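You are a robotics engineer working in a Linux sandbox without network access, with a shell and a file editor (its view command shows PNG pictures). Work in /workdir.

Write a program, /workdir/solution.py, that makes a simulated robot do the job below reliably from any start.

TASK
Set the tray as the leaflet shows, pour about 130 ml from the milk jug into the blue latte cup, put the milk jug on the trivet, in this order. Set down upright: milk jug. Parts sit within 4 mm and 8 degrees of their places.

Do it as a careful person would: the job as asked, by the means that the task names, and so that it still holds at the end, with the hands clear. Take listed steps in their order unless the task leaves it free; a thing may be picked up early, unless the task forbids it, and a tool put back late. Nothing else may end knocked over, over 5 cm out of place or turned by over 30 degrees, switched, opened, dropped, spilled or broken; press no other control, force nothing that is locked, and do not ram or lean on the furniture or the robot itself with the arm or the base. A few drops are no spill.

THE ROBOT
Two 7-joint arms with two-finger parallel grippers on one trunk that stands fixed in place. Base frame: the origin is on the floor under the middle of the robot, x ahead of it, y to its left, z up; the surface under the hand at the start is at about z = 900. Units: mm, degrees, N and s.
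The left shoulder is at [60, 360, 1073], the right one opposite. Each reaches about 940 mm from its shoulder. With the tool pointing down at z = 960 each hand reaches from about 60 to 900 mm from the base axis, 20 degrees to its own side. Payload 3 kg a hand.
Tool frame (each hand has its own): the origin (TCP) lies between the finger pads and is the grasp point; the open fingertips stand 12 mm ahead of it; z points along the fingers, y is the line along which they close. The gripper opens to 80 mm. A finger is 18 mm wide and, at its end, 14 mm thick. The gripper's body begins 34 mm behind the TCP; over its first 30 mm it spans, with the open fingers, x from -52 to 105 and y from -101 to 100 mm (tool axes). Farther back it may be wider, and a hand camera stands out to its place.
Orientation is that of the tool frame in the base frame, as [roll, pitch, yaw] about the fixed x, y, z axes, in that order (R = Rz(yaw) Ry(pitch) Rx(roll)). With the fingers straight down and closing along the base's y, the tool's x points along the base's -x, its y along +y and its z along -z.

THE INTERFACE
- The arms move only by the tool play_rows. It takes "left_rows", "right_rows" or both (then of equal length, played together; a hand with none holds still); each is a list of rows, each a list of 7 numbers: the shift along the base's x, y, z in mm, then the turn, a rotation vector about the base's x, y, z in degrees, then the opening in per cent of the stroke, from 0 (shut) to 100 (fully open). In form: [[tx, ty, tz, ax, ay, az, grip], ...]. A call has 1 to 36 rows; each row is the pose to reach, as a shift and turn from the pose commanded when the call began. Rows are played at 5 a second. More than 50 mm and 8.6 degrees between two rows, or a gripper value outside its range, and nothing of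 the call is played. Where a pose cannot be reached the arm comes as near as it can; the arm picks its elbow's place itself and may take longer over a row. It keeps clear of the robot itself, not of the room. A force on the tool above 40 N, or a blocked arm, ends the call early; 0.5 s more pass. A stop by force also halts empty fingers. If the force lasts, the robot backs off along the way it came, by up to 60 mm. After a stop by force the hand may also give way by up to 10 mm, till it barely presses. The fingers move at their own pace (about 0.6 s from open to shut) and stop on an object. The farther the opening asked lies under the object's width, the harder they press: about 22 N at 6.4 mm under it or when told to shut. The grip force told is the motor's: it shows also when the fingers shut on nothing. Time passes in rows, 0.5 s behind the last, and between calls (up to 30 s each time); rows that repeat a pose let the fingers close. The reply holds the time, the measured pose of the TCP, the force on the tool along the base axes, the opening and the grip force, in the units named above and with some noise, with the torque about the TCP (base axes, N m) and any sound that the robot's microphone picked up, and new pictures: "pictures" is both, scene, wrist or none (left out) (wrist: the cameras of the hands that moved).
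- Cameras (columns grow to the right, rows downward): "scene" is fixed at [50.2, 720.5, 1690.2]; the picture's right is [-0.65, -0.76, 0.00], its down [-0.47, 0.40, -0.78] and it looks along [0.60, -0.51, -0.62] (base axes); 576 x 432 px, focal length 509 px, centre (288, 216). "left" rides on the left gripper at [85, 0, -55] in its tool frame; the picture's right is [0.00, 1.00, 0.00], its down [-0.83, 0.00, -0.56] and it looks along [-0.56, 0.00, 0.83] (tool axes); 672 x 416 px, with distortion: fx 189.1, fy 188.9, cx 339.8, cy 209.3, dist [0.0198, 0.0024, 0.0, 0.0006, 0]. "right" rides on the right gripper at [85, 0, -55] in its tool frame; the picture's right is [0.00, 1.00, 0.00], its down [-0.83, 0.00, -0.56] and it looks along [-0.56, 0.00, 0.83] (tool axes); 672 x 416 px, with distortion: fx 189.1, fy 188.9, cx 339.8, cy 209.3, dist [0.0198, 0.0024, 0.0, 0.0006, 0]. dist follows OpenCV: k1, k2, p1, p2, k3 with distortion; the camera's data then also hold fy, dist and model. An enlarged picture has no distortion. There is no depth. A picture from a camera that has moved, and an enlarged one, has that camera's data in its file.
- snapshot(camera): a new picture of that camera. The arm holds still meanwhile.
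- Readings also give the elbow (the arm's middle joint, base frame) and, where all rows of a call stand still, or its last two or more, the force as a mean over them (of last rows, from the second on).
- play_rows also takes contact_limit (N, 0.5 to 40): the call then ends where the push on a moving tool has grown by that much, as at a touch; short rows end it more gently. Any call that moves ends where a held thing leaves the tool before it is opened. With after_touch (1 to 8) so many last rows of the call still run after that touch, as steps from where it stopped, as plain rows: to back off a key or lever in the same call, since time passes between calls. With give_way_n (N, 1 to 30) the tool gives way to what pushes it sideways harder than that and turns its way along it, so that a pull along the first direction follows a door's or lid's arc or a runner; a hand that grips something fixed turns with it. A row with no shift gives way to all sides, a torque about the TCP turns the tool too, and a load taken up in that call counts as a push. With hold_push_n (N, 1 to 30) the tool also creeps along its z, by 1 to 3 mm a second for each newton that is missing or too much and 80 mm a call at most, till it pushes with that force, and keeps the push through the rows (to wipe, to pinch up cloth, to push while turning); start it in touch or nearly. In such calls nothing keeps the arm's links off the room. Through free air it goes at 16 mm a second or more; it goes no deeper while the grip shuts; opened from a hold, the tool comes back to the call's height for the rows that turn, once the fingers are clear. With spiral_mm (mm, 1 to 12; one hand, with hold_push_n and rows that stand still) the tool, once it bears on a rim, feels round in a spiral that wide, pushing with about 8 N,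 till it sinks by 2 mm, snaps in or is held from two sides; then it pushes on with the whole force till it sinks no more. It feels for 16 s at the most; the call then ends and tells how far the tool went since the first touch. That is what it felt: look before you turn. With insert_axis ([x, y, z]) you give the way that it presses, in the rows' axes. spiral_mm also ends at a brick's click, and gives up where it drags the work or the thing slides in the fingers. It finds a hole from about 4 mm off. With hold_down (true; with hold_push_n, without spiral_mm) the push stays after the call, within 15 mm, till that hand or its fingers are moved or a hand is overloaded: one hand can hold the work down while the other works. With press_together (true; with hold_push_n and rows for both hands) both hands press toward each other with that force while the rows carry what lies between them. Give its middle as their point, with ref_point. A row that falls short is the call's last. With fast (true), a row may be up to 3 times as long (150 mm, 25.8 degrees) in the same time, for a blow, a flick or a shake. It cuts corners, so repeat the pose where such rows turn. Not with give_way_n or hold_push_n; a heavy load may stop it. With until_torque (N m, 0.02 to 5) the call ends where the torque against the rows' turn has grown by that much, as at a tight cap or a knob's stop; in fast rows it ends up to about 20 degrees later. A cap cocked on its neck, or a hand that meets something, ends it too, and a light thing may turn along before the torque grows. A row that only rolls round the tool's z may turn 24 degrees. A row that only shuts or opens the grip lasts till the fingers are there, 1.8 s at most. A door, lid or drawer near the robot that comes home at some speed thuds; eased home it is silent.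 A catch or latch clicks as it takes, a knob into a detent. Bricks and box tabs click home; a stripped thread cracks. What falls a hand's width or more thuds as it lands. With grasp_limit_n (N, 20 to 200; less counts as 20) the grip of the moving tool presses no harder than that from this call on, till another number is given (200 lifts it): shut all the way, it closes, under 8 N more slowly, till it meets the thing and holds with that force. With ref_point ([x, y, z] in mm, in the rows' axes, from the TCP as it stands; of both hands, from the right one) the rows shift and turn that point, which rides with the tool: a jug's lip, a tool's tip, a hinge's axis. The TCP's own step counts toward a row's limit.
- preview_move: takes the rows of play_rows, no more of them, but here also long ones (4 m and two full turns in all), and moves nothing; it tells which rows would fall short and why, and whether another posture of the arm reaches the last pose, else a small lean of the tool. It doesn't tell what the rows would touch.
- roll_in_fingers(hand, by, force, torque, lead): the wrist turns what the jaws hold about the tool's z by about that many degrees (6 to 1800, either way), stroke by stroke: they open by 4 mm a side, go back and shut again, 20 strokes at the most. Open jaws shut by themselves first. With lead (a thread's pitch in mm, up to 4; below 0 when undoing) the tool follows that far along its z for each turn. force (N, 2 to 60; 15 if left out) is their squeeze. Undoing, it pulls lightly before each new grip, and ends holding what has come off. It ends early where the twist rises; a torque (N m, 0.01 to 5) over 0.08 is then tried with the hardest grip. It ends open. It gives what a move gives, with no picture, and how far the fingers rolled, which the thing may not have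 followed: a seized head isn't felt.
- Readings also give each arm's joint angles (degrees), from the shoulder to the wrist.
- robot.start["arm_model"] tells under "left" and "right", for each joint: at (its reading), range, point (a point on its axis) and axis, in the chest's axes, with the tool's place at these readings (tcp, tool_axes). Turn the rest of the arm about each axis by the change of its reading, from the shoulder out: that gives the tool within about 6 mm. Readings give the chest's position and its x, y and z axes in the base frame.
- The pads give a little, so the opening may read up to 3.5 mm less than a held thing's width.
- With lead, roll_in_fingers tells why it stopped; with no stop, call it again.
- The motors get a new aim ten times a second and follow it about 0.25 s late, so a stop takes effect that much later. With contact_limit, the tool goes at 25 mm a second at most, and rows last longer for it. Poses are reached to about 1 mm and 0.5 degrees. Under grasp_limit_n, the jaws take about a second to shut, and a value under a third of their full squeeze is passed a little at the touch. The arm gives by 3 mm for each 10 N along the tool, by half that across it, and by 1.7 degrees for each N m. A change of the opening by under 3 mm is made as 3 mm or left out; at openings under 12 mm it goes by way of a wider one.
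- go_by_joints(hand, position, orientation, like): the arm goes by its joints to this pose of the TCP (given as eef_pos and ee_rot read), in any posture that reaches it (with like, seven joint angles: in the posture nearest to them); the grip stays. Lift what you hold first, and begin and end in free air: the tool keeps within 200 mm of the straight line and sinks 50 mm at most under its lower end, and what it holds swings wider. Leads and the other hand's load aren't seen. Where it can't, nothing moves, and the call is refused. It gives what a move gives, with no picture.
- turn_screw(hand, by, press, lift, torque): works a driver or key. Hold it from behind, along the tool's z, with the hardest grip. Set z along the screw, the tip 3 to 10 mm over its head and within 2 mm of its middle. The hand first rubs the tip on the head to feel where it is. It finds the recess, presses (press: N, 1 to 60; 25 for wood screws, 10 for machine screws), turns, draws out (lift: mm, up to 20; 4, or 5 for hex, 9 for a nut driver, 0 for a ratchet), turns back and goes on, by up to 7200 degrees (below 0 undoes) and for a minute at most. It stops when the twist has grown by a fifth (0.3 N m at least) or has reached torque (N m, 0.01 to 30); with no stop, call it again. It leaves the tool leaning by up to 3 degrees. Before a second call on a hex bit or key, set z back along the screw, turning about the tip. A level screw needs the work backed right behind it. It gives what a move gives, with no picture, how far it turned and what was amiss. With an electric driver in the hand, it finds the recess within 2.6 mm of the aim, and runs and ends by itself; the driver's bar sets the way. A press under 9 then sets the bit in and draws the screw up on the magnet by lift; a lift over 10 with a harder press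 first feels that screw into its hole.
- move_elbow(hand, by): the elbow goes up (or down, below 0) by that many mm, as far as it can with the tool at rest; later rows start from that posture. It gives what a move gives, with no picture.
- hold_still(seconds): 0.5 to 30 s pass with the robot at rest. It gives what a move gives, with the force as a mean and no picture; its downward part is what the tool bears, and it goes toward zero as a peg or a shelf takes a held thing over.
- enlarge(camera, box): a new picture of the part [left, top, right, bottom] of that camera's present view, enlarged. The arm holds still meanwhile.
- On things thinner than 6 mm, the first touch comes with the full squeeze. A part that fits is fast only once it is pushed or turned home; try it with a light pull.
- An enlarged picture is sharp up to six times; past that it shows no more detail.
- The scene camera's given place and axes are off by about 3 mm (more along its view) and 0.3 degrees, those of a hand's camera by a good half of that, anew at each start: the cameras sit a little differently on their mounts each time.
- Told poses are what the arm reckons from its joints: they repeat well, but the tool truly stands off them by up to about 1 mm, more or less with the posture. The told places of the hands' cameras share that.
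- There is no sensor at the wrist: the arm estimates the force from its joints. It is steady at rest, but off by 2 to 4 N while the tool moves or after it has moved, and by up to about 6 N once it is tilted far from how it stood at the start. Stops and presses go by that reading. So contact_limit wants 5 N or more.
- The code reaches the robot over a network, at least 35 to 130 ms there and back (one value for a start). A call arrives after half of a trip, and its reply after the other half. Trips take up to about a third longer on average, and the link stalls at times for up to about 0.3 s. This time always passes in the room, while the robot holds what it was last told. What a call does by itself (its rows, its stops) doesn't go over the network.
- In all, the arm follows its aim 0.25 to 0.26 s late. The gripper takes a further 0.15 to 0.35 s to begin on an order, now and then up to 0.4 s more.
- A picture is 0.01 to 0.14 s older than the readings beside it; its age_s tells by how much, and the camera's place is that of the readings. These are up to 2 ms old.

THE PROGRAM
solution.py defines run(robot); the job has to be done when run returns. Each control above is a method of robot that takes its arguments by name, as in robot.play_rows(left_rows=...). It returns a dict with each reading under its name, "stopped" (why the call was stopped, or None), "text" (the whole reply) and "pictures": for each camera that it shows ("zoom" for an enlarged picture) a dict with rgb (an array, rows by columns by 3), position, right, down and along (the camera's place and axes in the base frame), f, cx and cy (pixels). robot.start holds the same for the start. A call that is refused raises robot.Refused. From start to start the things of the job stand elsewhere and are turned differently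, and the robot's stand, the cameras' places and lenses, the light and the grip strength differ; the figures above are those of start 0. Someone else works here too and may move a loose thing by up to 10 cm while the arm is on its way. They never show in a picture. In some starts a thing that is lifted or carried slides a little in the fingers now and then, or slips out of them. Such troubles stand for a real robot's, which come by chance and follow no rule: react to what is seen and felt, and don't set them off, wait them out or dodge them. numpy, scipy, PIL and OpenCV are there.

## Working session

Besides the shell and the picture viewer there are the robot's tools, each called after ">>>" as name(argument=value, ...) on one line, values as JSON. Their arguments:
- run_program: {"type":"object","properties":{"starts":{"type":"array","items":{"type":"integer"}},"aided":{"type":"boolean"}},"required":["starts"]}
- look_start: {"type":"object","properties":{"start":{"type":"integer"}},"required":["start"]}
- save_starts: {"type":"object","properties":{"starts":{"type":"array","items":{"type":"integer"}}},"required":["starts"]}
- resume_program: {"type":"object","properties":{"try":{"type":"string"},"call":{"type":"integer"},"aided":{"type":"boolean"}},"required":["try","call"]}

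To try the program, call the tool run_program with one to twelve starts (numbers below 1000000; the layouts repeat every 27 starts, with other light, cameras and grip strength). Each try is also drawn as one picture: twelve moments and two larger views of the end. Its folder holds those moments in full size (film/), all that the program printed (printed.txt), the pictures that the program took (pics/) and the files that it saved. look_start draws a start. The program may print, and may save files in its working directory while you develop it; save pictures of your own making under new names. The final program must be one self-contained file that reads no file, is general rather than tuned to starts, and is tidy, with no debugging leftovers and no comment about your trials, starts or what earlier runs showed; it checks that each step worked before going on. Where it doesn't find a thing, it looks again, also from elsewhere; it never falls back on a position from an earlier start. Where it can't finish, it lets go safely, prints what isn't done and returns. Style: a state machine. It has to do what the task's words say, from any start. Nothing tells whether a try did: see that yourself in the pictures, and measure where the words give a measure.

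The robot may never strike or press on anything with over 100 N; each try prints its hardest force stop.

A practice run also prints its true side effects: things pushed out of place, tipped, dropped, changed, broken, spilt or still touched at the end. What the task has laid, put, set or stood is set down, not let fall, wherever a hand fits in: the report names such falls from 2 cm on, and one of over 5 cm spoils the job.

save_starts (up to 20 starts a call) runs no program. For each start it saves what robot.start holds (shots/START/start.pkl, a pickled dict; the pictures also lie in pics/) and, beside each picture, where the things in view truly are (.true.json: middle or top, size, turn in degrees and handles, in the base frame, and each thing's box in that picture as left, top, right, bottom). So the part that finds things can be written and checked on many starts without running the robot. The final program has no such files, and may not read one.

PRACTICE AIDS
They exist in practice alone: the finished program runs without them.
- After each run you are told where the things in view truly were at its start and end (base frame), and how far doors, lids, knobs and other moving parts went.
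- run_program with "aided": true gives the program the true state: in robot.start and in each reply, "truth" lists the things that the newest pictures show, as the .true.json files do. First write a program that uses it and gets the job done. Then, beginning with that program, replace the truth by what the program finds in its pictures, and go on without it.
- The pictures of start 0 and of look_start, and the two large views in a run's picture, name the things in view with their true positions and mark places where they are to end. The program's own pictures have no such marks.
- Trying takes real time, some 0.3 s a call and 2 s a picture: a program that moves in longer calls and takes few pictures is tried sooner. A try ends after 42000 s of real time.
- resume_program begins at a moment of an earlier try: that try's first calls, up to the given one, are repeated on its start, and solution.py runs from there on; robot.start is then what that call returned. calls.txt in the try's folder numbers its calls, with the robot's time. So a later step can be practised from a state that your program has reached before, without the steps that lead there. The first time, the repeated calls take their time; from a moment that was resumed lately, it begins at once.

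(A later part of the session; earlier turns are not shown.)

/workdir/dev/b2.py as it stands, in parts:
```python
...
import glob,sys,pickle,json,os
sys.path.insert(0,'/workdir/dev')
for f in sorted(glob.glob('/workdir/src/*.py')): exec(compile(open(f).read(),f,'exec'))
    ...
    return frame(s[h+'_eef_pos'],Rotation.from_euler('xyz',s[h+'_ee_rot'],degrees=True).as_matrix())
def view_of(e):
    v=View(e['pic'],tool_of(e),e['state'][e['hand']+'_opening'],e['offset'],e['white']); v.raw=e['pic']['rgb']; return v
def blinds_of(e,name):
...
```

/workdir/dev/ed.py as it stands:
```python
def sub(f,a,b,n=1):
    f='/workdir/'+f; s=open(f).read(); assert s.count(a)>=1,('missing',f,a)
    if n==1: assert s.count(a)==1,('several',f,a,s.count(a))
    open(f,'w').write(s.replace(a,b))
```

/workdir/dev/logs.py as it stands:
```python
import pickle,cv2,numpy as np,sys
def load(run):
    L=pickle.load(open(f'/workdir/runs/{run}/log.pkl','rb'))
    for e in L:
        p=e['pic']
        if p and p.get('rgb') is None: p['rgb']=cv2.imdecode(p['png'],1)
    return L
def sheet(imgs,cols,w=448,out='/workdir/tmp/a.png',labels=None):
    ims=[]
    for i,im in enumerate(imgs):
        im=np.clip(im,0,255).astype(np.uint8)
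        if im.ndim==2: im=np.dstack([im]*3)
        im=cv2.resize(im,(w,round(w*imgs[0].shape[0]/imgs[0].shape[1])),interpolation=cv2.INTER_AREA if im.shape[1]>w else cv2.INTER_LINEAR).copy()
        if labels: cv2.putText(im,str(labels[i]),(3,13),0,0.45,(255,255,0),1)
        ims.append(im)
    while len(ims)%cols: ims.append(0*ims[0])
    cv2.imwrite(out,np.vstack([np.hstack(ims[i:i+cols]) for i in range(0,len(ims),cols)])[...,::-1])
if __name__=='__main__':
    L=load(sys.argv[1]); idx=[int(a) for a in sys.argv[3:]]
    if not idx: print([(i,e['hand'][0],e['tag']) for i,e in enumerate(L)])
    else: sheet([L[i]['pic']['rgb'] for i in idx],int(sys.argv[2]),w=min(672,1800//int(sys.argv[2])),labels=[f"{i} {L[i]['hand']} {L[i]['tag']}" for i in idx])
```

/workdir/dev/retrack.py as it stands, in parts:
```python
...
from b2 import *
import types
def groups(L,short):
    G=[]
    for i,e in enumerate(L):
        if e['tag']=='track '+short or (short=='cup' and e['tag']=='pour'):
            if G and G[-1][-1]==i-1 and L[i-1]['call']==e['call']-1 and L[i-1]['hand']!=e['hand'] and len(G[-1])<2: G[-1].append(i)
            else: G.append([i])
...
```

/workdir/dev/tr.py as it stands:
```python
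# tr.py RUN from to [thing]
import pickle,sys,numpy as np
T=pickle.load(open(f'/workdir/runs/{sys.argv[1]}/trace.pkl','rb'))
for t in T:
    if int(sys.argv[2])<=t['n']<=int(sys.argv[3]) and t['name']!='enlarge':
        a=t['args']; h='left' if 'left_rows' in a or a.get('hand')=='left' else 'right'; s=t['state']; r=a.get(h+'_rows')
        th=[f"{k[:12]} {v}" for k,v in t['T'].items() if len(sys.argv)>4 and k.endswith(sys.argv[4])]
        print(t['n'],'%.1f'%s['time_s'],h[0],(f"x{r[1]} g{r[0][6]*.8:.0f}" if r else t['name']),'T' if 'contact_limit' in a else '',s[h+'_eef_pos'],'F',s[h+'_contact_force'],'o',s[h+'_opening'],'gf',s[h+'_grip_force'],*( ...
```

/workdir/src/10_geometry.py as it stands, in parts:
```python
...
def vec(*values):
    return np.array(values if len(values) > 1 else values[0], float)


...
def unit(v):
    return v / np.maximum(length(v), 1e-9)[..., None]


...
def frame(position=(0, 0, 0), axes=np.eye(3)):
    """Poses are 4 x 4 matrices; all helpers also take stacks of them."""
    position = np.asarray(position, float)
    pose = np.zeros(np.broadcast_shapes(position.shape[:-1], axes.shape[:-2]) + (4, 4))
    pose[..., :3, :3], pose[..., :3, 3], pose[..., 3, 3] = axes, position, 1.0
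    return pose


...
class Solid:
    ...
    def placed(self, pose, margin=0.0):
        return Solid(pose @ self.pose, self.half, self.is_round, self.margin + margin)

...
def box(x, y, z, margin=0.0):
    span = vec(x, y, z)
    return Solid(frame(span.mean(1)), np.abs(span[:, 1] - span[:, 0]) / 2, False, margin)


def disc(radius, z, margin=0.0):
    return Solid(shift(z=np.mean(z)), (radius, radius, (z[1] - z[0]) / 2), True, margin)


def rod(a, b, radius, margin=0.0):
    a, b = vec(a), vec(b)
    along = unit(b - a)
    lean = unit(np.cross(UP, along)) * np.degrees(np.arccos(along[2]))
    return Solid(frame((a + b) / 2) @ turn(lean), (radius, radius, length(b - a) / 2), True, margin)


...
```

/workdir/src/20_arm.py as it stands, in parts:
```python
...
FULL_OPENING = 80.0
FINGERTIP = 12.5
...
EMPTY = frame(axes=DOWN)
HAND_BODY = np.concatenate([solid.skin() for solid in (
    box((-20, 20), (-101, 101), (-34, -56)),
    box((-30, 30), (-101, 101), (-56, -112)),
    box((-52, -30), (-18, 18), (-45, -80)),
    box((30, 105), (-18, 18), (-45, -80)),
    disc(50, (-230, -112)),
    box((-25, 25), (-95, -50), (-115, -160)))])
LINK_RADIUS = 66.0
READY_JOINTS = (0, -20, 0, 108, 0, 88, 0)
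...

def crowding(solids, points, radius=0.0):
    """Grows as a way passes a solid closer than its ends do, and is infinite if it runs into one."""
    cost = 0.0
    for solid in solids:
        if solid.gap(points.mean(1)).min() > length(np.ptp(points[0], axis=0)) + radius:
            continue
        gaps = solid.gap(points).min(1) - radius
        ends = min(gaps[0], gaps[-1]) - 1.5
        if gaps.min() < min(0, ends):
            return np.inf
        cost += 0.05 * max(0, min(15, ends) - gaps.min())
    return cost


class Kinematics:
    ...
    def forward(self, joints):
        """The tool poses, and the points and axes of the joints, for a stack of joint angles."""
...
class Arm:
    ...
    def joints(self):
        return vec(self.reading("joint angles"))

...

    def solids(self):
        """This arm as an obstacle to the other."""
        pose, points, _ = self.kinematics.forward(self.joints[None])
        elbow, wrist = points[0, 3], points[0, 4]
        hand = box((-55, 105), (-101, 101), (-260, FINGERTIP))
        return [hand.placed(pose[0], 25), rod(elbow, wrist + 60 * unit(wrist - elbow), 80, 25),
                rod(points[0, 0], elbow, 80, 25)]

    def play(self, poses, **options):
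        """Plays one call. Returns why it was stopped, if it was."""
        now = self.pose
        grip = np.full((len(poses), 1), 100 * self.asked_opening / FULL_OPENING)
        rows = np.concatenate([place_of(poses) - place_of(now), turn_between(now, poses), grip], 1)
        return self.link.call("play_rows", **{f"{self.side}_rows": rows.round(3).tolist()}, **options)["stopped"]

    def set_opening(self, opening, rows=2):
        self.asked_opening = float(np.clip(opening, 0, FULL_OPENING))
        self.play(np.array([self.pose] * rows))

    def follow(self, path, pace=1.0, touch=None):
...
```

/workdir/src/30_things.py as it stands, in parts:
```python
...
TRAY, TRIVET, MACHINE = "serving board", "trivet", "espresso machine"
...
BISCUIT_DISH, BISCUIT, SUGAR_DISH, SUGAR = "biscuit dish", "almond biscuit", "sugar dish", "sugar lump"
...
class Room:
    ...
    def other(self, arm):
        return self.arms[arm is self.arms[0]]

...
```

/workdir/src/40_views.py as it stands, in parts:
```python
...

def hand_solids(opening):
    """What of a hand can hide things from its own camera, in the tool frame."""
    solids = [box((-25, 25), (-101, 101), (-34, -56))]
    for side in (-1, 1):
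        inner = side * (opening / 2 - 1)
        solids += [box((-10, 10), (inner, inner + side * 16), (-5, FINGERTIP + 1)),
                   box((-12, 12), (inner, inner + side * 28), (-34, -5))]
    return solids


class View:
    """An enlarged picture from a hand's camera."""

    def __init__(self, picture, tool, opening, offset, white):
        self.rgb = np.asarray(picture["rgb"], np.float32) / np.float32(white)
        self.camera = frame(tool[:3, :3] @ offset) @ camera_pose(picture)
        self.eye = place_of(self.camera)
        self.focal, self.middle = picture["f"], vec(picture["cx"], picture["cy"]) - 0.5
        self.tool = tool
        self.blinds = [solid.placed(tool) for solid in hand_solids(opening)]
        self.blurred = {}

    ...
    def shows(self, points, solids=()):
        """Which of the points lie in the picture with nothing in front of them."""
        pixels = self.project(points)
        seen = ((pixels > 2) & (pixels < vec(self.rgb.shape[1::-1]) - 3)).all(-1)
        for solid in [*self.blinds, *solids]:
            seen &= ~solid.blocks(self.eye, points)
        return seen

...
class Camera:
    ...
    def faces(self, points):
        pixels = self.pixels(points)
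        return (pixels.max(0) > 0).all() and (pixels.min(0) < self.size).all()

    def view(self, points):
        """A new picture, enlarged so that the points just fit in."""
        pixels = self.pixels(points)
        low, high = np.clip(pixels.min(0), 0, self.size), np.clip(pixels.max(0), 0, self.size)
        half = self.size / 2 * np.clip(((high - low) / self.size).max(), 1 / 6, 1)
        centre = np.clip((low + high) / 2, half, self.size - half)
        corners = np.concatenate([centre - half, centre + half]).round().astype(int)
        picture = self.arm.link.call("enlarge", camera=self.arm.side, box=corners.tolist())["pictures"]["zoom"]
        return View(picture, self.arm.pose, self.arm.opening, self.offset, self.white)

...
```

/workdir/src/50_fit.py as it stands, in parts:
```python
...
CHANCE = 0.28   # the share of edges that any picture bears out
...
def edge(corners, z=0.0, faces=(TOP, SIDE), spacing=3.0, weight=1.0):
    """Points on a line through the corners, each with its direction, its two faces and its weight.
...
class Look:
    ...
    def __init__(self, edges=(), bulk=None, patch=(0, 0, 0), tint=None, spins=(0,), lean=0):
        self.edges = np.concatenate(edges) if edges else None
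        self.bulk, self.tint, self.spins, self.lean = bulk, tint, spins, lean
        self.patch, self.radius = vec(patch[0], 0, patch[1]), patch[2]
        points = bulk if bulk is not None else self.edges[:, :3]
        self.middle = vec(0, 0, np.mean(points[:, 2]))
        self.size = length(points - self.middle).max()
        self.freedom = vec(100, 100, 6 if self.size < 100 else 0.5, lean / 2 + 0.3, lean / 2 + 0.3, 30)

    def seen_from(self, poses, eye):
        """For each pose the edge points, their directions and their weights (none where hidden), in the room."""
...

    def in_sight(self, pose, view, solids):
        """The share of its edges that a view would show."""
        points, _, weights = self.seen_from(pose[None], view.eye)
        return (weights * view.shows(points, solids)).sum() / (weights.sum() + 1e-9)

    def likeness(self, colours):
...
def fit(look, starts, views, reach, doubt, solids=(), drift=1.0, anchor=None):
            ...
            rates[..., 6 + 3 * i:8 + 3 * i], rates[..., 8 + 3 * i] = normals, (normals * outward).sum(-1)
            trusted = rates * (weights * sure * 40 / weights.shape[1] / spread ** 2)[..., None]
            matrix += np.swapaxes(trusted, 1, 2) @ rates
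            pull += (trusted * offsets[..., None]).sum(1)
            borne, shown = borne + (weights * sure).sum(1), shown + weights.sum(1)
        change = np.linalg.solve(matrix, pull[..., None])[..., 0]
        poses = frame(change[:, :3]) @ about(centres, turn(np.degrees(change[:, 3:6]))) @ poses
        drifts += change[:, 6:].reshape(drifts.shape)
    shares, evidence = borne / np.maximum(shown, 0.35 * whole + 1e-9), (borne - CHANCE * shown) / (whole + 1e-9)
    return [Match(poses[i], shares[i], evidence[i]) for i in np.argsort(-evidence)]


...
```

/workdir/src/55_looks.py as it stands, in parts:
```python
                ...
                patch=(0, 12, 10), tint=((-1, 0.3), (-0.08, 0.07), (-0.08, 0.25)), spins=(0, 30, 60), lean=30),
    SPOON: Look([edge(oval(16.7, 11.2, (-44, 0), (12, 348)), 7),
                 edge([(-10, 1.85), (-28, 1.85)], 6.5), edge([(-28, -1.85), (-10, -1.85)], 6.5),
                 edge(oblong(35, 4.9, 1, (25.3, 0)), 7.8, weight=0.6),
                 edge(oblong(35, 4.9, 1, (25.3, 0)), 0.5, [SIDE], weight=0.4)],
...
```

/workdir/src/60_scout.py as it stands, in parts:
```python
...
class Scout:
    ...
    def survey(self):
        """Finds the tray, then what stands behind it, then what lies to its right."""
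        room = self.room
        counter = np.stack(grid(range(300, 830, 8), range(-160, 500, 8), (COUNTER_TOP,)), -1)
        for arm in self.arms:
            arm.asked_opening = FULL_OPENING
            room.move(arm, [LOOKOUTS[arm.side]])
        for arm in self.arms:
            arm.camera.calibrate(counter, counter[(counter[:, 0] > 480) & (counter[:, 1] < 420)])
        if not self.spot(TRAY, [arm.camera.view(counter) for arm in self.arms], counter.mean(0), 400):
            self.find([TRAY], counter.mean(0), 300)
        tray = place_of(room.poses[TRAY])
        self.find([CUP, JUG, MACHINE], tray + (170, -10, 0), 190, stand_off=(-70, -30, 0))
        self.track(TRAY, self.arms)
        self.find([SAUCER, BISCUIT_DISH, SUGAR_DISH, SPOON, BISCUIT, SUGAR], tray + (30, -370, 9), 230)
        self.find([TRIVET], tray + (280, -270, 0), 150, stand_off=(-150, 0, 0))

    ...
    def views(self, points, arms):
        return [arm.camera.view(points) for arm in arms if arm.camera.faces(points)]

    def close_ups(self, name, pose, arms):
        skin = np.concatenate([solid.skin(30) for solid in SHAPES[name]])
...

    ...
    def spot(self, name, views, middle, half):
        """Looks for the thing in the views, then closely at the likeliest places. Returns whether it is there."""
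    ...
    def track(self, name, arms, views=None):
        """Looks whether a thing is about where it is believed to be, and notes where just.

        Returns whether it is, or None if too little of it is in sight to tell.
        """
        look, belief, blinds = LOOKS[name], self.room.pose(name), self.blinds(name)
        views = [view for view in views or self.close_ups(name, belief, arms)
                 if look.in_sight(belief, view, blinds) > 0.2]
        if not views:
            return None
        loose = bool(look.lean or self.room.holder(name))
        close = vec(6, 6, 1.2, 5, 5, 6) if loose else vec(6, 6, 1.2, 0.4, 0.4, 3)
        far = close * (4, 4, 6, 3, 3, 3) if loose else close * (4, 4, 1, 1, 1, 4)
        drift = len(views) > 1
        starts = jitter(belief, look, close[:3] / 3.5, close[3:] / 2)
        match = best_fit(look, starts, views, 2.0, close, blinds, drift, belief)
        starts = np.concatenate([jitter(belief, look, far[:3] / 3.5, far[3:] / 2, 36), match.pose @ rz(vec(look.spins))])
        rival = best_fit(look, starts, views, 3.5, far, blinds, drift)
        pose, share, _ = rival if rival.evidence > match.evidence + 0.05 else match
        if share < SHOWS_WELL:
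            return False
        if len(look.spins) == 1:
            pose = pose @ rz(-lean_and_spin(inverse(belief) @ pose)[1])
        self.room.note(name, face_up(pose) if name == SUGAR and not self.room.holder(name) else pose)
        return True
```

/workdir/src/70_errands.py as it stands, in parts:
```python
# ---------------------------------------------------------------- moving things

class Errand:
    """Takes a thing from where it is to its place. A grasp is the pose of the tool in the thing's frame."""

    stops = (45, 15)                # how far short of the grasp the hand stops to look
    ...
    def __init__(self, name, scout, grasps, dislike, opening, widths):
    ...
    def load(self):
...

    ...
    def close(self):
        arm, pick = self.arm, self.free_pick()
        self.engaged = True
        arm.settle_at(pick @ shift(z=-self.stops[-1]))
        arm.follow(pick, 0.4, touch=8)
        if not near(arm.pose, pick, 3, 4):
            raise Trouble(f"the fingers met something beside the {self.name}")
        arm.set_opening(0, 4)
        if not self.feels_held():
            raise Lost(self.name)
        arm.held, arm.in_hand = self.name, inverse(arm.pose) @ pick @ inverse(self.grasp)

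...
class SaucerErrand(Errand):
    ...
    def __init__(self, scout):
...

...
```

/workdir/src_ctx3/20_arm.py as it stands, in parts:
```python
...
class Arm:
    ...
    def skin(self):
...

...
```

View /workdir/tmp/a.png

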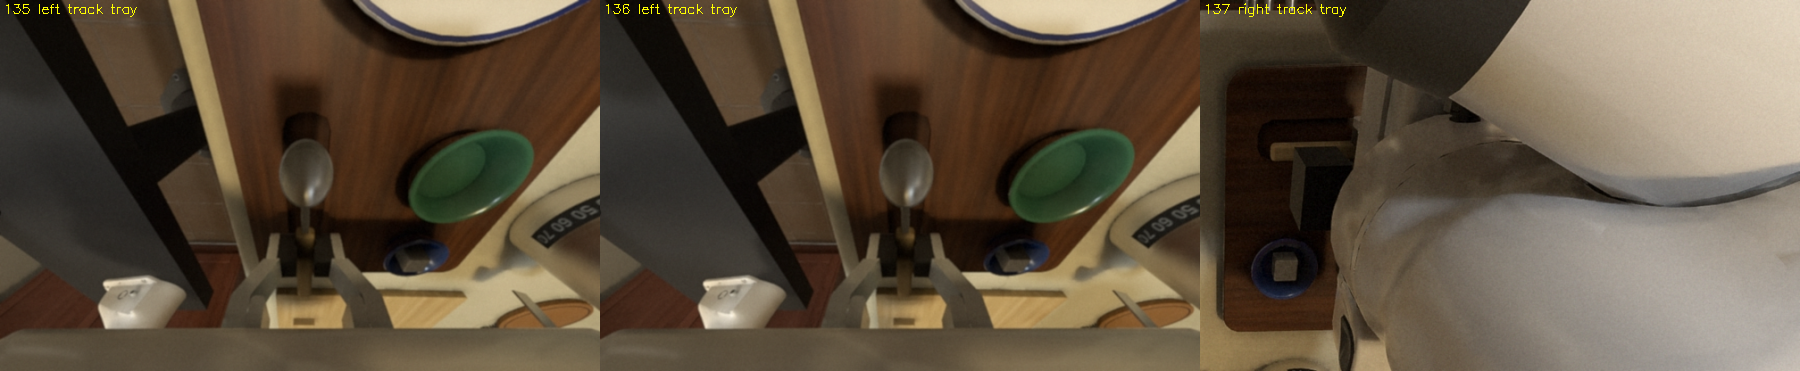

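View /workdir/tmp/b.png

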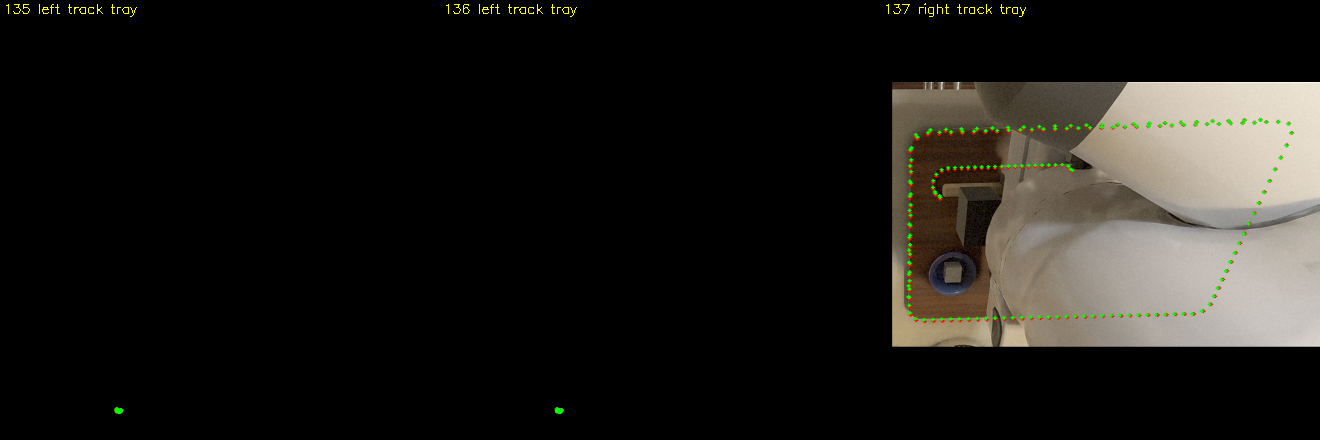

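```bash
cd /workdir; export OMP_NUM_THREADS=1 OPENBLAS_NUM_THREADS=1; cp -r src tmp/src_ctx5; cat > tmp/e1.py <<'P'
import sys; sys.path.insert(0,'/workdir/dev')
from ed import sub
# 1 grip limit
sub('src/20_arm.py','''    def set_opening(self, opening, rows=2):
        self.asked_opening = float(np.clip(opening, 0, FULL_OPENING))
        self.play(np.array([self.pose] * rows))
''','''    def set_opening(self, opening, rows=2, **options):
        self.asked_opening = float(np.clip(opening, 0, FULL_OPENING))
        self.play(np.array([self.pose] * rows), **options)
''')
sub('src/70_errands.py','''        arm.set_opening(0, 4)
''','''        arm.set_opening(0, 5, grasp_limit_n=GENTLE_GRIP if self.name in (BISCUIT, SUGAR) else FIRM_GRIP)
''')
sub('src/70_errands.py','''# ---------------------------------------------------------------- moving things
''','''# ---------------------------------------------------------------- moving things

GENTLE_GRIP, FIRM_GRIP = 20, 200

''')
# 2 blinds
sub('src/20_arm.py','''HAND_BODY = np.concatenate([solid.skin() for solid in (
    box((-20, 20), (-101, 101), (-34, -56)),
    box((-30, 30), (-101, 101), (-56, -112)),
    box((-52, -30), (-18, 18), (-45, -80)),
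    box((30, 105), (-18, 18), (-45, -80)),
    disc(50, (-230, -112)),
    box((-25, 25), (-95, -50), (-115, -160)))])
''','''HAND = [
    box((-20, 20), (-101, 101), (-34, -56)),
    box((-30, 30), (-101, 101), (-56, -112)),
    box((-52, -30), (-18, 18), (-45, -80)),
    box((30, 105), (-18, 18), (-45, -80)),
    disc(50, (-230, -112)),
    box((-25, 25), (-95, -50), (-115, -160)),
]
HAND_BODY = np.concatenate([solid.skin() for solid in HAND])
''')
sub('src/20_arm.py','''    def solids(self):
        """This arm as an obstacle to the other."""
        pose, points, _ = self.kinematics.forward(self.joints[None])
        elbow, wrist = points[0, 3], points[0, 4]
        hand = box((-55, 105), (-101, 101), (-260, FINGERTIP))
        return [hand.placed(pose[0], 25), rod(elbow, wrist + 60 * unit(wrist - elbow), 80, 25),
                rod(points[0, 0], elbow, 80, 25)]
''','''    def limbs(self, margin=0.0):
        shoulder, elbow, wrist = self.kinematics.forward(self.joints[None])[1][0, [0, 3, 4]]
        return [rod(shoulder, elbow, LINK_RADIUS, margin),
                rod(elbow, wrist + 60 * unit(wrist - elbow), LINK_RADIUS, margin)]

    def solids(self):
        """This arm as an obstacle to the other."""
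        return [box((-55, 105), (-101, 101), (-260, FINGERTIP)).placed(self.pose, 25), *self.limbs(39)]

    def blinds(self):
        """What of this arm can hide things from the other's camera."""
        hand = [*HAND, *finger_solids(self.opening), disc(LINK_RADIUS, (-330, -200))]
        return [solid.placed(self.pose) for solid in hand] + self.limbs()
''')
sub('src/40_views.py','''def hand_solids(opening):
    """What of a hand can hide things from its own camera, in the tool frame."""
    solids = [box((-25, 25), (-101, 101), (-34, -56))]
    for side in (-1, 1):
        inner = side * (opening / 2 - 1)
        solids += [box((-10, 10), (inner, inner + side * 16), (-5, FINGERTIP + 1)),
                   box((-12, 12), (inner, inner + side * 28), (-34, -5))]
    return solids


''','')
sub('src/20_arm.py','''def crowding(solids, points, radius=0.0):
    """Grows as a way''','''def finger_solids(opening):
    """The fingers and the plate that they run on, in the tool frame."""
    solids = [box((-25, 25), (-101, 101), (-34, -56))]
    for side in (-1, 1):
        inner = side * (opening / 2 - 1)
        solids += [box((-10, 10), (inner, inner + side * 16), (-5, FINGERTIP + 1)),
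                   box((-12, 12), (inner, inner + side * 28), (-34, -5))]
    return solids


def crowding(solids, points, radius=0.0):
    """Grows as a way''')
sub('src/40_views.py','for solid in hand_solids(opening)]','for solid in finger_solids(opening)]')
sub('src/60_scout.py','''        return [arm.camera.view(points) for arm in arms if arm.camera.faces(points)]
''','''        return [arm.camera.view(points, self.room.other(arm).blinds()) for arm in arms if arm.camera.faces(points)]
''')
sub('src/40_views.py','''    def view(self, points):
''','''    def view(self, points, blinds=()):
''')
sub('src/40_views.py','self.arm.opening, self.offset, self.white)','self.arm.opening, self.offset, self.white, blinds)')
sub('src/40_views.py','def __init__(self, picture, tool, opening, offset, white):','def __init__(self, picture, tool, opening, offset, white, blinds=()):')
sub('src/40_views.py','for solid in finger_solids(opening)]','for solid in finger_solids(opening)] + list(blinds)')
sub('src/60_scout.py','''        if not self.spot(TRAY, [arm.camera.view(counter) for arm in self.arms], counter.mean(0), 400):''','''        if not self.spot(TRAY, self.views(counter, self.arms), counter.mean(0), 400):''')
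sub('src/50_fit.py','''        self.freedom = vec(''','''        self.enough = 0.2 if self.size < 100 else 0.07
        self.freedom = vec(''')
sub('src/50_fit.py','''    def in_sight(self, pose, view, solids):
        """The share of its edges that a view would show."""
        points, _, weights = self.seen_from(pose[None], view.eye)
        return (weights * view.shows(points, solids)).sum() / (weights.sum() + 1e-9)
''','''    def in_sight(self, pose, view, solids):
        """Whether a view would show enough of its edges."""
        points, _, weights = self.seen_from(pose[None], view.eye)
        return (weights * view.shows(points, solids)).sum() > self.enough * weights.sum()
''')
sub('src/50_fit.py','''    shares, evidence = borne / np.maximum(shown, 0.35 * whole + 1e-9), (borne - CHANCE * shown) / (whole + 1e-9)
''','''    shares = borne / np.maximum(shown, 1.75 * look.enough * whole + 1e-9)
    evidence = (borne - CHANCE * shown) / (whole + 1e-9)
''')
sub('src/60_scout.py','''        views = [view for view in views or self.close_ups(name, belief, arms)
                 if look.in_sight(belief, view, blinds) > 0.2]
''','''        views = [view for view in views or self.close_ups(name, belief, arms) if look.in_sight(belief, view, blinds)]
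''')
# 7 spoon
sub('src/55_looks.py','(-44, 0), (12, 348)), 7),','(-44, 0), (12, 348)), 6.5),')
sub('src/55_looks.py','edge([(-10, 1.85), (-28, 1.85)], 6.5), edge([(-28, -1.85), (-10, -1.85)], 6.5),','edge([(-10, 1.85), (-28, 1.85)], 6), edge([(-28, -1.85), (-10, -1.85)], 6),')
sub('src/55_looks.py','(25.3, 0)), 7.8, weight=0.6)','(25.3, 0)), 7.5, weight=0.6)')
# offline views get the other arm as blinds too
sub('dev/b2.py','''e['offset'],e['white']); v.raw''','''e['offset'],e['white'],other_blinds(e)); v.raw''')
sub('dev/b2.py','''def view_of(e):''','''import types
_START=pickle.load(open('/workdir/shots/0/start.pkl','rb'))
def other_blinds(e):
    link=types.SimpleNamespace(readings={**_START,**e['state']})
    return Arm(link,'left' if e['hand']=='right' else 'right').blinds()
def view_of(e):''')
P
python3 tmp/e1.py; ls shots | head -40 | paste -s; for r in 017_start18 017_start5 017_start0; do echo $r; python3 dev/retrack.py $r tray belief 24 | cut -c1-130; done
```

```text
0	1	10	11	12	13	14	15	16	17	18	19	2	20	21	22	23	24	25	26	3	4	5	6	7	8	9
017_start18
[16, 17] lr True [] err [-0.9 -0.3 -0.4] tilt 0.1/0 yaw -0.4
[18, 19] lr None [] err [-0.9 -0.3 -0.4] tilt 0.1/0 yaw -0.4
[20, 21] lr True [] err [-1.2 -0.3 -0. ] tilt 0.1/0 yaw -0.3
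[22, 23] lr None [] err [-0.9 -0.3 -0.4] tilt 0.1/0 yaw -0.4
[24, 25] lr True [] err [-1.1 -0.1 -0.2] tilt 0.1/0 yaw -0.3
[54] r True [] err [ 0.7 -0.6 -0.9] tilt 0.1/0 yaw -0.7
[56] r True [] err [ 0.7 -1.2 -1.1] tilt 0.1/0 yaw -0.6
[70] l True [] err [-0.1 -0.2 -0.8] tilt 0.0/0 yaw -0.5
[72] l True [] err [-0.2 -0.3 -0.5] tilt 0.0/0 yaw -0.4
[117] l True [] err [-0.2 -0.3 -0.9] tilt 0.1/0 yaw -0.3
[119] l True [] err [ 0.2 -0.1 -0.8] tilt 0.1/0 yaw -0.4
[121] l True [] err [ 0.2 -0.3 -0.9] tilt 0.1/0 yaw -0.4
[127] r True [] err [-0.6 -0.4 -0.8] tilt 0.2/0 yaw -0.4
[129] r True [] err [-0.6 -0.3 -0.7] tilt 0.2/0 yaw -0.3
[135] l True [] err [ 0.3 -0.2 -0.7] tilt 0.2/0 yaw -0.4
[136, 137] lr True [] err [ 0.1 -0.5 -0.8] tilt 0.1/0 yaw -0.6
[138, 139] lr True [] err [ 0.  -0.4 -0.7] tilt 0.1/0 yaw -0.6
[145] l True [] err [ 0.3 -0.1 -0.8] tilt 0.2/0 yaw -0.4
[146, 147] lr True [] err [ 0.1 -0.3 -0.8] tilt 0.2/0 yaw -0.6
[148, 149] lr True [] err [ 0.  -0.4 -0.9] tilt 0.2/0 yaw -0.6
[155] l True [] err [ 0.4 -0.1 -0.6] tilt 0.2/0 yaw -0.4
[156, 157] lr True [] err [ 0.2 -0.2 -0.8] tilt 0.1/0 yaw -0.6
[158, 159] lr True [] err [ 0.1 -0.2 -0.7] tilt 0.1/0 yaw -0.5
[165] l True [] err [ 0.4 -0.2 -0.8] tilt 0.2/0 yaw -0.3
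017_start5
[16, 17] lr True [] err [ 2.  -0.5 -0.9] tilt 0.2/0 yaw 0.2
[18, 19] lr None [] err [ 2.  -0.5 -0.9] tilt 0.2/0 yaw 0.2
[20, 21] lr True [] err [ 0.3 -0.8 -0.9] tilt 0.2/0 yaw 0.3
[22, 23] lr None [] err [ 2.  -0.5 -0.9] tilt 0.2/0 yaw 0.2
[24, 25] lr True [] err [ 0.8 -0.5 -1. ] tilt 0.2/0 yaw 0.1
[53] r True [] err [ 0.5  1.2 -0.1] tilt 0.2/0 yaw -0.1
[55] r True [] err [0.7 0.5 0.1] tilt 0.3/0 yaw -0.1
[60] r True [] err [0.1 1.4 0.4] tilt 0.3/0 yaw -0.5
[62] r True [] err [0.3 0.4 0.1] tilt 0.3/0 yaw 0.1
[68] r True [] err [0.4 1.5 0.1] tilt 0.3/0 yaw 0.3
[70] r True [] err [ 0.8  1.3 -0.2] tilt 0.3/0 yaw 0.3
[137] r True [] err [-0.2  0.2 -0.4] tilt 0.2/0 yaw 0.1
[139] r True [] err [-0.4  0.1 -0.7] tilt 0.1/0 yaw 0.2
[145] l True [] err [-0.4  0.1 -0.4] tilt 0.1/0 yaw 0.4
[147] l True [] err [-0.2 -0.2 -0.5] tilt 0.1/0 yaw 0.4
[153] l True [] err [-0.5  0.6 -0.4] tilt 0.1/0 yaw 0.5
[154, 155] lr True [] err [-0.6  0.1 -0.5] tilt 0.1/0 yaw 0.3
[156, 157] lr True [] err [-0.6  0.1 -0.5] tilt 0.1/0 yaw 0.3
[163] l True [] err [-0.6  0.6 -0.4] tilt 0.1/0 yaw 0.5
[164, 165] lr True [] err [-0.6  0.2 -0.5] tilt 0.1/0 yaw 0.3
[166, 167] lr True [] err [-0.6  0.  -0.4] tilt 0.1/0 yaw 0.3
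[173] l True [] err [-0.6  0.6 -0.4] tilt 0.1/0 yaw 0.4
[174, 175] lr True [] err [-0.6  0.  -0.4] tilt 0.1/0 yaw 0.3
[176, 177] lr True [] err [-0.7  0.  -0.5] tilt 0.1/0 yaw 0.3
017_start0
[16, 17] lr True [] err [ 1.  -0.1  0.3] tilt 0.1/0 yaw 0.0
[18, 19] lr None [] err [ 1.  -0.1  0.3] tilt 0.1/0 yaw 0.0
[20, 21] lr True [] err [-0.3 -0.2  0.5] tilt 0.1/0 yaw -0.1
[22, 23] lr None [] err [ 1.  -0.1  0.3] tilt 0.1/0 yaw 0.0
[24, 25] lr True [] err [-0.3 -0.5  0.6] tilt 0.1/0 yaw -0.2
[54] r True [] err [-0.6 -0.2 -0.2] tilt 0.1/0 yaw -0.4
[56] r True [] err [-0.5 -0.2 -0.4] tilt 0.1/0 yaw -0.3
[62] r True [] err [-0.3 -0.  -0.3] tilt 0.2/0 yaw -0.1
[64] r True [] err [-0.6  0.  -0.3] tilt 0.2/0 yaw -0.0
[70] r True [] err [-1.1  0.2 -0.4] tilt 0.2/0 yaw 0.1
[72] r True [] err [-1.2  0.1 -0.3] tilt 0.2/0 yaw 0.1
[74] r True [] err [-1.  -0.2 -0.6] tilt 0.3/0 yaw 0.0
[80] r True [] err [-0.8 -0.8  0. ] tilt 0.3/0 yaw -0.1
[82] r True [] err [-0.9 -0.5  0.1] tilt 0.3/0 yaw -0.1
[88] r True [] err [-0.8 -2.9 -0. ] tilt 0.3/0 yaw 0.0
[90] r True [] err [-1.  -1.1  0.3] tilt 0.4/0 yaw -0.1
[96] r True [] err [-0.7 -0.3  0. ] tilt 0.3/0 yaw 0.0
[98] r True [] err [-0.8 -0.1 -0. ] tilt 0.3/0 yaw 0.1
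[103] r True [] err [-0.7 -0.2 -0.5] tilt 0.3/0 yaw 0.0
[105] r True [] err [-1.  -0.  -0.7] tilt 0.3/0 yaw -0.0
[107, 108] lr True [] err [ 0.   0.3 -0.5] tilt 0.2/0 yaw 0.0
[174, 175] lr True [] err [-1.7 -0.1 -0.1] tilt 0.2/0 yaw 0.1
```

```bash
cd /workdir; export OMP_NUM_THREADS=1 OPENBLAS_NUM_THREADS=1; sed -n 186,215p runs/017_start18/dev.txt | cut -c1-170; python3 dev/tr.py 017_start18 388 400 | cut -c1-250; grep -n "SETBACK" runs/017_start5/dev.txt | cut -c1-150 | tail -22
```

```text
389  514.4 recover spoon left o 9.1 q [  5  -2  21 140   1  42 -63]
390  514.4   #195 track spoon l True 0.74/0.32/0.74/0.32 moved 0.5 err [ 0.2 -0.6 -0.6] tilt 0.4/0 yaw -0.4 held o=9.1
391  522.4 SETBACK the left arm fell short
391  522.4 recover spoon left o 9.1 q [164 -70 -93 102 -70  84  -7]
392  522.4   #196 track spoon l True 0.62/0.26/0.60/0.25 moved 1.0 err [ 1.3 -0.4 -1.4] tilt 1.9/1 yaw 0.9 held o=9.1
393  524.9   stopped: stopped in row 4 (left hand): the force on the tool changed by as much as was asked; the commanded pose now lies on the row's line, as far along as 
395  527.9 search spoon left o 20.2 q [164 -72 -89 101 -72  88  -6]
395  527.9 approach cup right o 25.0 q [ -7 -38  45 122  42  61  26]
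395  527.9 SETBACK the left arm has no way out
395  527.9 recover cup right o 25.0 q [ -7 -38  45 122  42  61  26]
395  527.9 search cup right o 25.0 q [ -7 -38  45 122  42  61  26]
395  527.9 approach cup right o 25.0 q [ -7 -38  45 122  42  61  26]
395  527.9 SETBACK the left arm has no way out
395  527.9 recover cup right o 25.0 q [ -7 -38  45 122  42  61  26]
395  527.9 search cup right o 25.0 q [ -7 -38  45 122  42  61  26]
395  527.9 approach cup right o 25.0 q [ -7 -38  45 122  42  61  26]
395  527.9 SETBACK the left arm has no way out
395  527.9 recover cup right o 25.0 q [ -7 -38  45 122  42  61  26]
395  527.9 search cup right o 25.0 q [ -7 -38  45 122  42  61  26]
395  527.9 approach cup right o 25.0 q [ -7 -38  45 122  42  61  26]
395  527.9 SETBACK the left arm has no way out
395  527.9 recover cup right o 25.0 q [ -7 -38  45 122  42  61  26]
395  527.9 search cup right o 25.0 q [ -7 -38  45 122  42  61  26]
395  527.9 approach cup right o 25.0 q [ -7 -38  45 122  42  61  26]
395  527.9 SETBACK the left arm has no way out
395  527.9 recover cup right o 25.0 q [ -7 -38  45 122  42  61  26]
395  527.9 search cup right o 25.0 q [ -7 -38  45 122  42  61  26]
395  527.9 approach cup right o 25.0 q [ -7 -38  45 122  42  61  26]
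395  527.9 SETBACK the left arm has no way out
395  527.9 recover cup right o 25.0 q [ -7 -38  45 122  42  61  26]
391 522.4 l x10 g0  [494.2, -97.0, 956.2] F [-0.3, 0.5, -1.6] o 9.1 gf 26.0 q [164 -70 -93 102 -70  84  -7] 
393 524.9 l x5 g0 T [494.0, -97.0, 931.3] F [-0.6, 0.2, -0.6] o 9.1 gf 25.5 q [164 -76 -91 102 -76  86  -6]  row 4 (left hand): the force on the tool changed by as much as was asked; the commanded pose now lies on the row's line, as far along as the 
394 526.5 l x3 g20  [494.0, -96.9, 931.3] F [-0.3, 0.7, -0.7] o 20.2 gf 0.0 q [164 -76 -91 102 -76  86  -5] 
395 527.9 l x4 g20  [494.2, -97.1, 976.9] F [0.7, 1.1, -1.2] o 20.2 gf 0.0 q [164 -72 -89 101 -72  88  -6] 
396 540.4 r x16 g25  [415.6, 100.3, 1333.6] F [-0.1, -0.2, 1.9] o 25.0 gf 0.0 q [  7  18  60  65 -16 106 -29] 
28: 94  120.1 SETBACK the latte saucer doesn't sit right
65:150  196.2 SETBACK the almond biscuit is not where it was
69:162  217.6 SETBACK there is no way to take the almond biscuit
76:178  233.8 SETBACK the almond biscuit leaves no room for that grasp
79:180  238.5 SETBACK there is no way to take the almond biscuit
86:208  262.9 SETBACK the almond biscuit is not where it was
94:240  290.4 SETBACK the almond biscuit is not where it was
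138:313  381.8 SETBACK can't find the serving board
149:330  402.1 SETBACK can't find the serving board
160:347  422.2 SETBACK can't find the serving board
171:364  442.2 SETBACK can't find the serving board
182:381  461.1 SETBACK can't find the serving board
193:398  480.2 SETBACK can't find the serving board
199:404  493.3 SETBACK the right arm fell short
203:405  494.8 SETBACK the right arm fell short
207:406  496.1 SETBACK the right arm fell short
211:407  497.5 SETBACK the right arm fell short
215:408  498.8 SETBACK the right arm fell short
219:409  500.2 SETBACK the right arm fell short
232:415  509.2 SETBACK the left arm has no way out
```

```bash
cd /workdir; grep -n "level\|pour\|SETBACK" runs/017_start0/dev.txt | cut -c1-150 | tail -70
```

```text
145:276  349.2 pour jug right o 2.9 q [ 0 39 17 95 88 74 48]
147:277  349.2   #130 level 21.64 clear 0.264 milk 0.0 tilt 3.3 true tilt 3 o 2.9
150:281  361.6   #132 level 21.69 clear 0.247 milk 0.2 tilt 33.8 true tilt 34 o 2.9
151:283  363.1   #133 level 21.61 clear 0.250 milk -0.1 tilt 35.9 true tilt 36 o 2.9
152:285  364.2   #134 level 21.69 clear 0.270 milk 0.2 tilt 37.6 true tilt 37 o 2.9
153:287  365.2   #135 level 21.68 clear 0.258 milk 0.2 tilt 39.4 true tilt 39 o 2.9
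154:289  366.3   #136 level 21.67 clear 0.244 milk 0.2 tilt 41.0 true tilt 41 o 2.9
155:291  367.3   #137 level 21.64 clear 0.256 milk -0.0 tilt 43.0 true tilt 43 o 2.9
156:293  368.4   #138 level 21.74 clear 0.244 milk 0.5 tilt 45.0 true tilt 45 o 2.9
157:295  369.4   #139 level 21.68 clear 0.252 milk 0.2 tilt 46.4 true tilt 46 o 2.9
158:297  370.5   #140 level 21.62 clear 0.263 milk -0.1 tilt 48.4 true tilt 48 o 2.9
159:299  371.5   #141 level 21.68 clear 0.286 milk 0.2 tilt 50.1 true tilt 50 o 2.9
160:301  372.6   #142 level 21.67 clear 0.279 milk 0.1 tilt 51.9 true tilt 52 o 2.9
161:303  373.6   #143 level 55.02 clear 0.021 milk 183.9 tilt 54.0 true tilt 54 o 2.9
163:306  378.4   #144 level 20.37 clear 0.146 milk -6.0 tilt 0.2 true tilt 1 o 2.9
164:306  378.4 SETBACK only -6 ml are in the cup
168:308  381.5 pour jug right o 2.9 q [ 11  10  32 134 122  62  25]
170:309  381.5   #146 level 20.32 clear 0.374 milk -6.2 tilt 1.2 true tilt 1 o 2.9
173:313  388.5   #148 level 20.31 clear 0.356 milk -6.3 tilt 43.8 true tilt 44 o 2.9
174:315  390.1   #149 level 20.33 clear 0.335 milk -6.2 tilt 45.6 true tilt 46 o 2.9
175:317  391.2   #150 level 20.29 clear 0.342 milk -6.4 tilt 47.3 true tilt 48 o 2.9
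176:319  392.2   #151 level 20.34 clear 0.344 milk -6.1 tilt 49.1 true tilt 50 o 2.9
177:321  393.3   #152 level 20.35 clear 0.355 milk -6.1 tilt 50.9 true tilt 51 o 2.9
178:323  394.3   #153 level 20.14 clear 0.087 milk -7.1 tilt 53.1 true tilt 53 o 2.9
179:325  395.4   #154 level 22.90 clear 0.335 milk 6.0 tilt 54.2 true tilt 55 o 2.9
180:327  396.5   #155 level 22.36 clear 0.329 milk 3.4 tilt 56.2 true tilt 57 o 2.9
181:329  397.5   #156 level 26.23 clear 0.363 milk 22.2 tilt 57.8 true tilt 58 o 2.9
182:331  398.6   #157 level 28.53 clear 0.372 milk 33.8 tilt 58.6 true tilt 59 o 2.9
183:333  399.6   #158 level 30.25 clear 0.350 milk 42.6 tilt 60.1 true tilt 60 o 2.9
184:335  400.7   #159 level 32.62 clear 0.342 milk 54.8 tilt 61.2 true tilt 62 o 2.9
185:337  401.7   #160 level 35.05 clear 0.377 milk 67.7 tilt 62.7 true tilt 63 o 2.9
186:339  402.8   #161 level 37.49 clear 0.400 milk 80.9 tilt 64.0 true tilt 64 o 2.9
187:341  403.9   #162 level 40.02 clear 0.393 milk 94.9 tilt 65.4 true tilt 66 o 2.9
188:343  405.0   #163 level 42.58 clear 0.385 milk 109.3 tilt 66.3 true tilt 67 o 2.9
190:346  411.4   #164 level 44.65 clear 0.398 milk 121.2 tilt 0.3 true tilt 1 o 2.9
```

```bash
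cd /workdir; export OMP_NUM_THREADS=1 OPENBLAS_NUM_THREADS=1; python3 dev/tr.py 017_start5 392 416 | cut -c1-210; sed -n 193,200p runs/017_start5/dev.txt | cut -c1-170;  python3 dev/logs.py 017_start0 4 142 143 144 146 153 154 155 156
```

```text
393 476.9 r x4 g56  [543.0, 4.2, 1198.8] F [-0.9, 1.3, -1.8] o 56.5 gf 0.0 q [ -5  -1  40 105   8  63  32] 
396 480.2 r x6 g56  [424.3, 84.7, 1247.6] F [-0.9, 0.2, -2.5] o 56.5 gf 0.0 q [ -2 -10  48 104  11  68  43] 
400 486.6 l x9 g0  [555.8, -62.7, 956.2] F [1.6, -0.7, 0.8] o 9.0 gf 34.2 q [-17  58  77  98 -59  74 -17] 
401 488.6 l x5 g0 T [555.3, -63.2, 931.3] F [1.2, -1.7, 0.7] o 9.0 gf 34.1 q [-16  59  74  99 -60  72 -16]  row 4 (left hand): the force on the tool changed by as much as was asked; the commanded pose now lies 
402 490.0 l x3 g20  [555.3, -63.2, 931.4] F [1.3, -1.4, 0.1] o 20.0 gf 0.0 q [-16  59  74  99 -60  72 -16] 
403 491.9 l x4 g20  [555.3, -62.9, 976.4] F [0.9, -2.1, -0.9] o 20.0 gf 0.0 q [-19  73  90  96 -73  88 -13] 
404 493.3 r x14 g56  [424.8, 83.9, 1247.6] F [-2.3, -1.0, -3.4] o 56.5 gf 0.0 q [ -2 -10  48 104  12  69  43] 
405 494.8 r x14 g56  [424.8, 83.9, 1247.6] F [-2.4, -1.0, -3.4] o 56.5 gf 0.0 q [ -2 -10  48 104  12  69  43] 
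406 496.1 r x14 g56  [424.8, 83.9, 1247.6] F [-2.3, -1.0, -3.4] o 56.5 gf 0.0 q [ -2 -10  48 104  12  69  43] 
407 497.5 r x14 g56  [424.8, 83.9, 1247.6] F [-2.2, -1.1, -3.3] o 56.5 gf 0.0 q [ -2 -10  48 104  12  69  43] 
408 498.8 r x14 g56  [424.8, 83.9, 1247.6] F [-2.3, -1.2, -3.3] o 56.5 gf 0.0 q [ -2 -10  48 104  12  69  43] 
409 500.2 r x14 g56  [424.8, 83.9, 1247.6] F [-2.3, -1.2, -3.5] o 56.5 gf 0.2 q [ -2 -10  48 104  12  69  43] 
410 509.2 r x16 g56  [493.6, 129.8, 1335.8] F [-1.9, 0.4, -1.1] o 56.5 gf 0.0 q [ 20  26  52  54 -35 100 -31] 
398  480.2 SETBACK can't find the serving board
398  480.2 recover spoon left o 9.0 q [-37   9  57 131 -12  44 -62]
399  480.2   #212 track spoon l True 0.74/0.32/0.73/0.32 moved 0.5 err [ 0.  -1.6 -1.1] tilt 1.2/1 yaw 0.7 held o=9.0
401  488.6   stopped: stopped in row 4 (left hand): the force on the tool changed by as much as was asked; the commanded pose now lies on the row's line, as far along as 
403  491.9 search spoon left o 20.0 q [-19  73  90  96 -73  88 -13]
403  491.9 approach cup left o 20.0 q [-19  73  90  96 -73  88 -13]
404  493.3 SETBACK the right arm fell short
404  493.3 recover cup left o 20.0 q [-19  73  90  96 -73  88 -13]
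```

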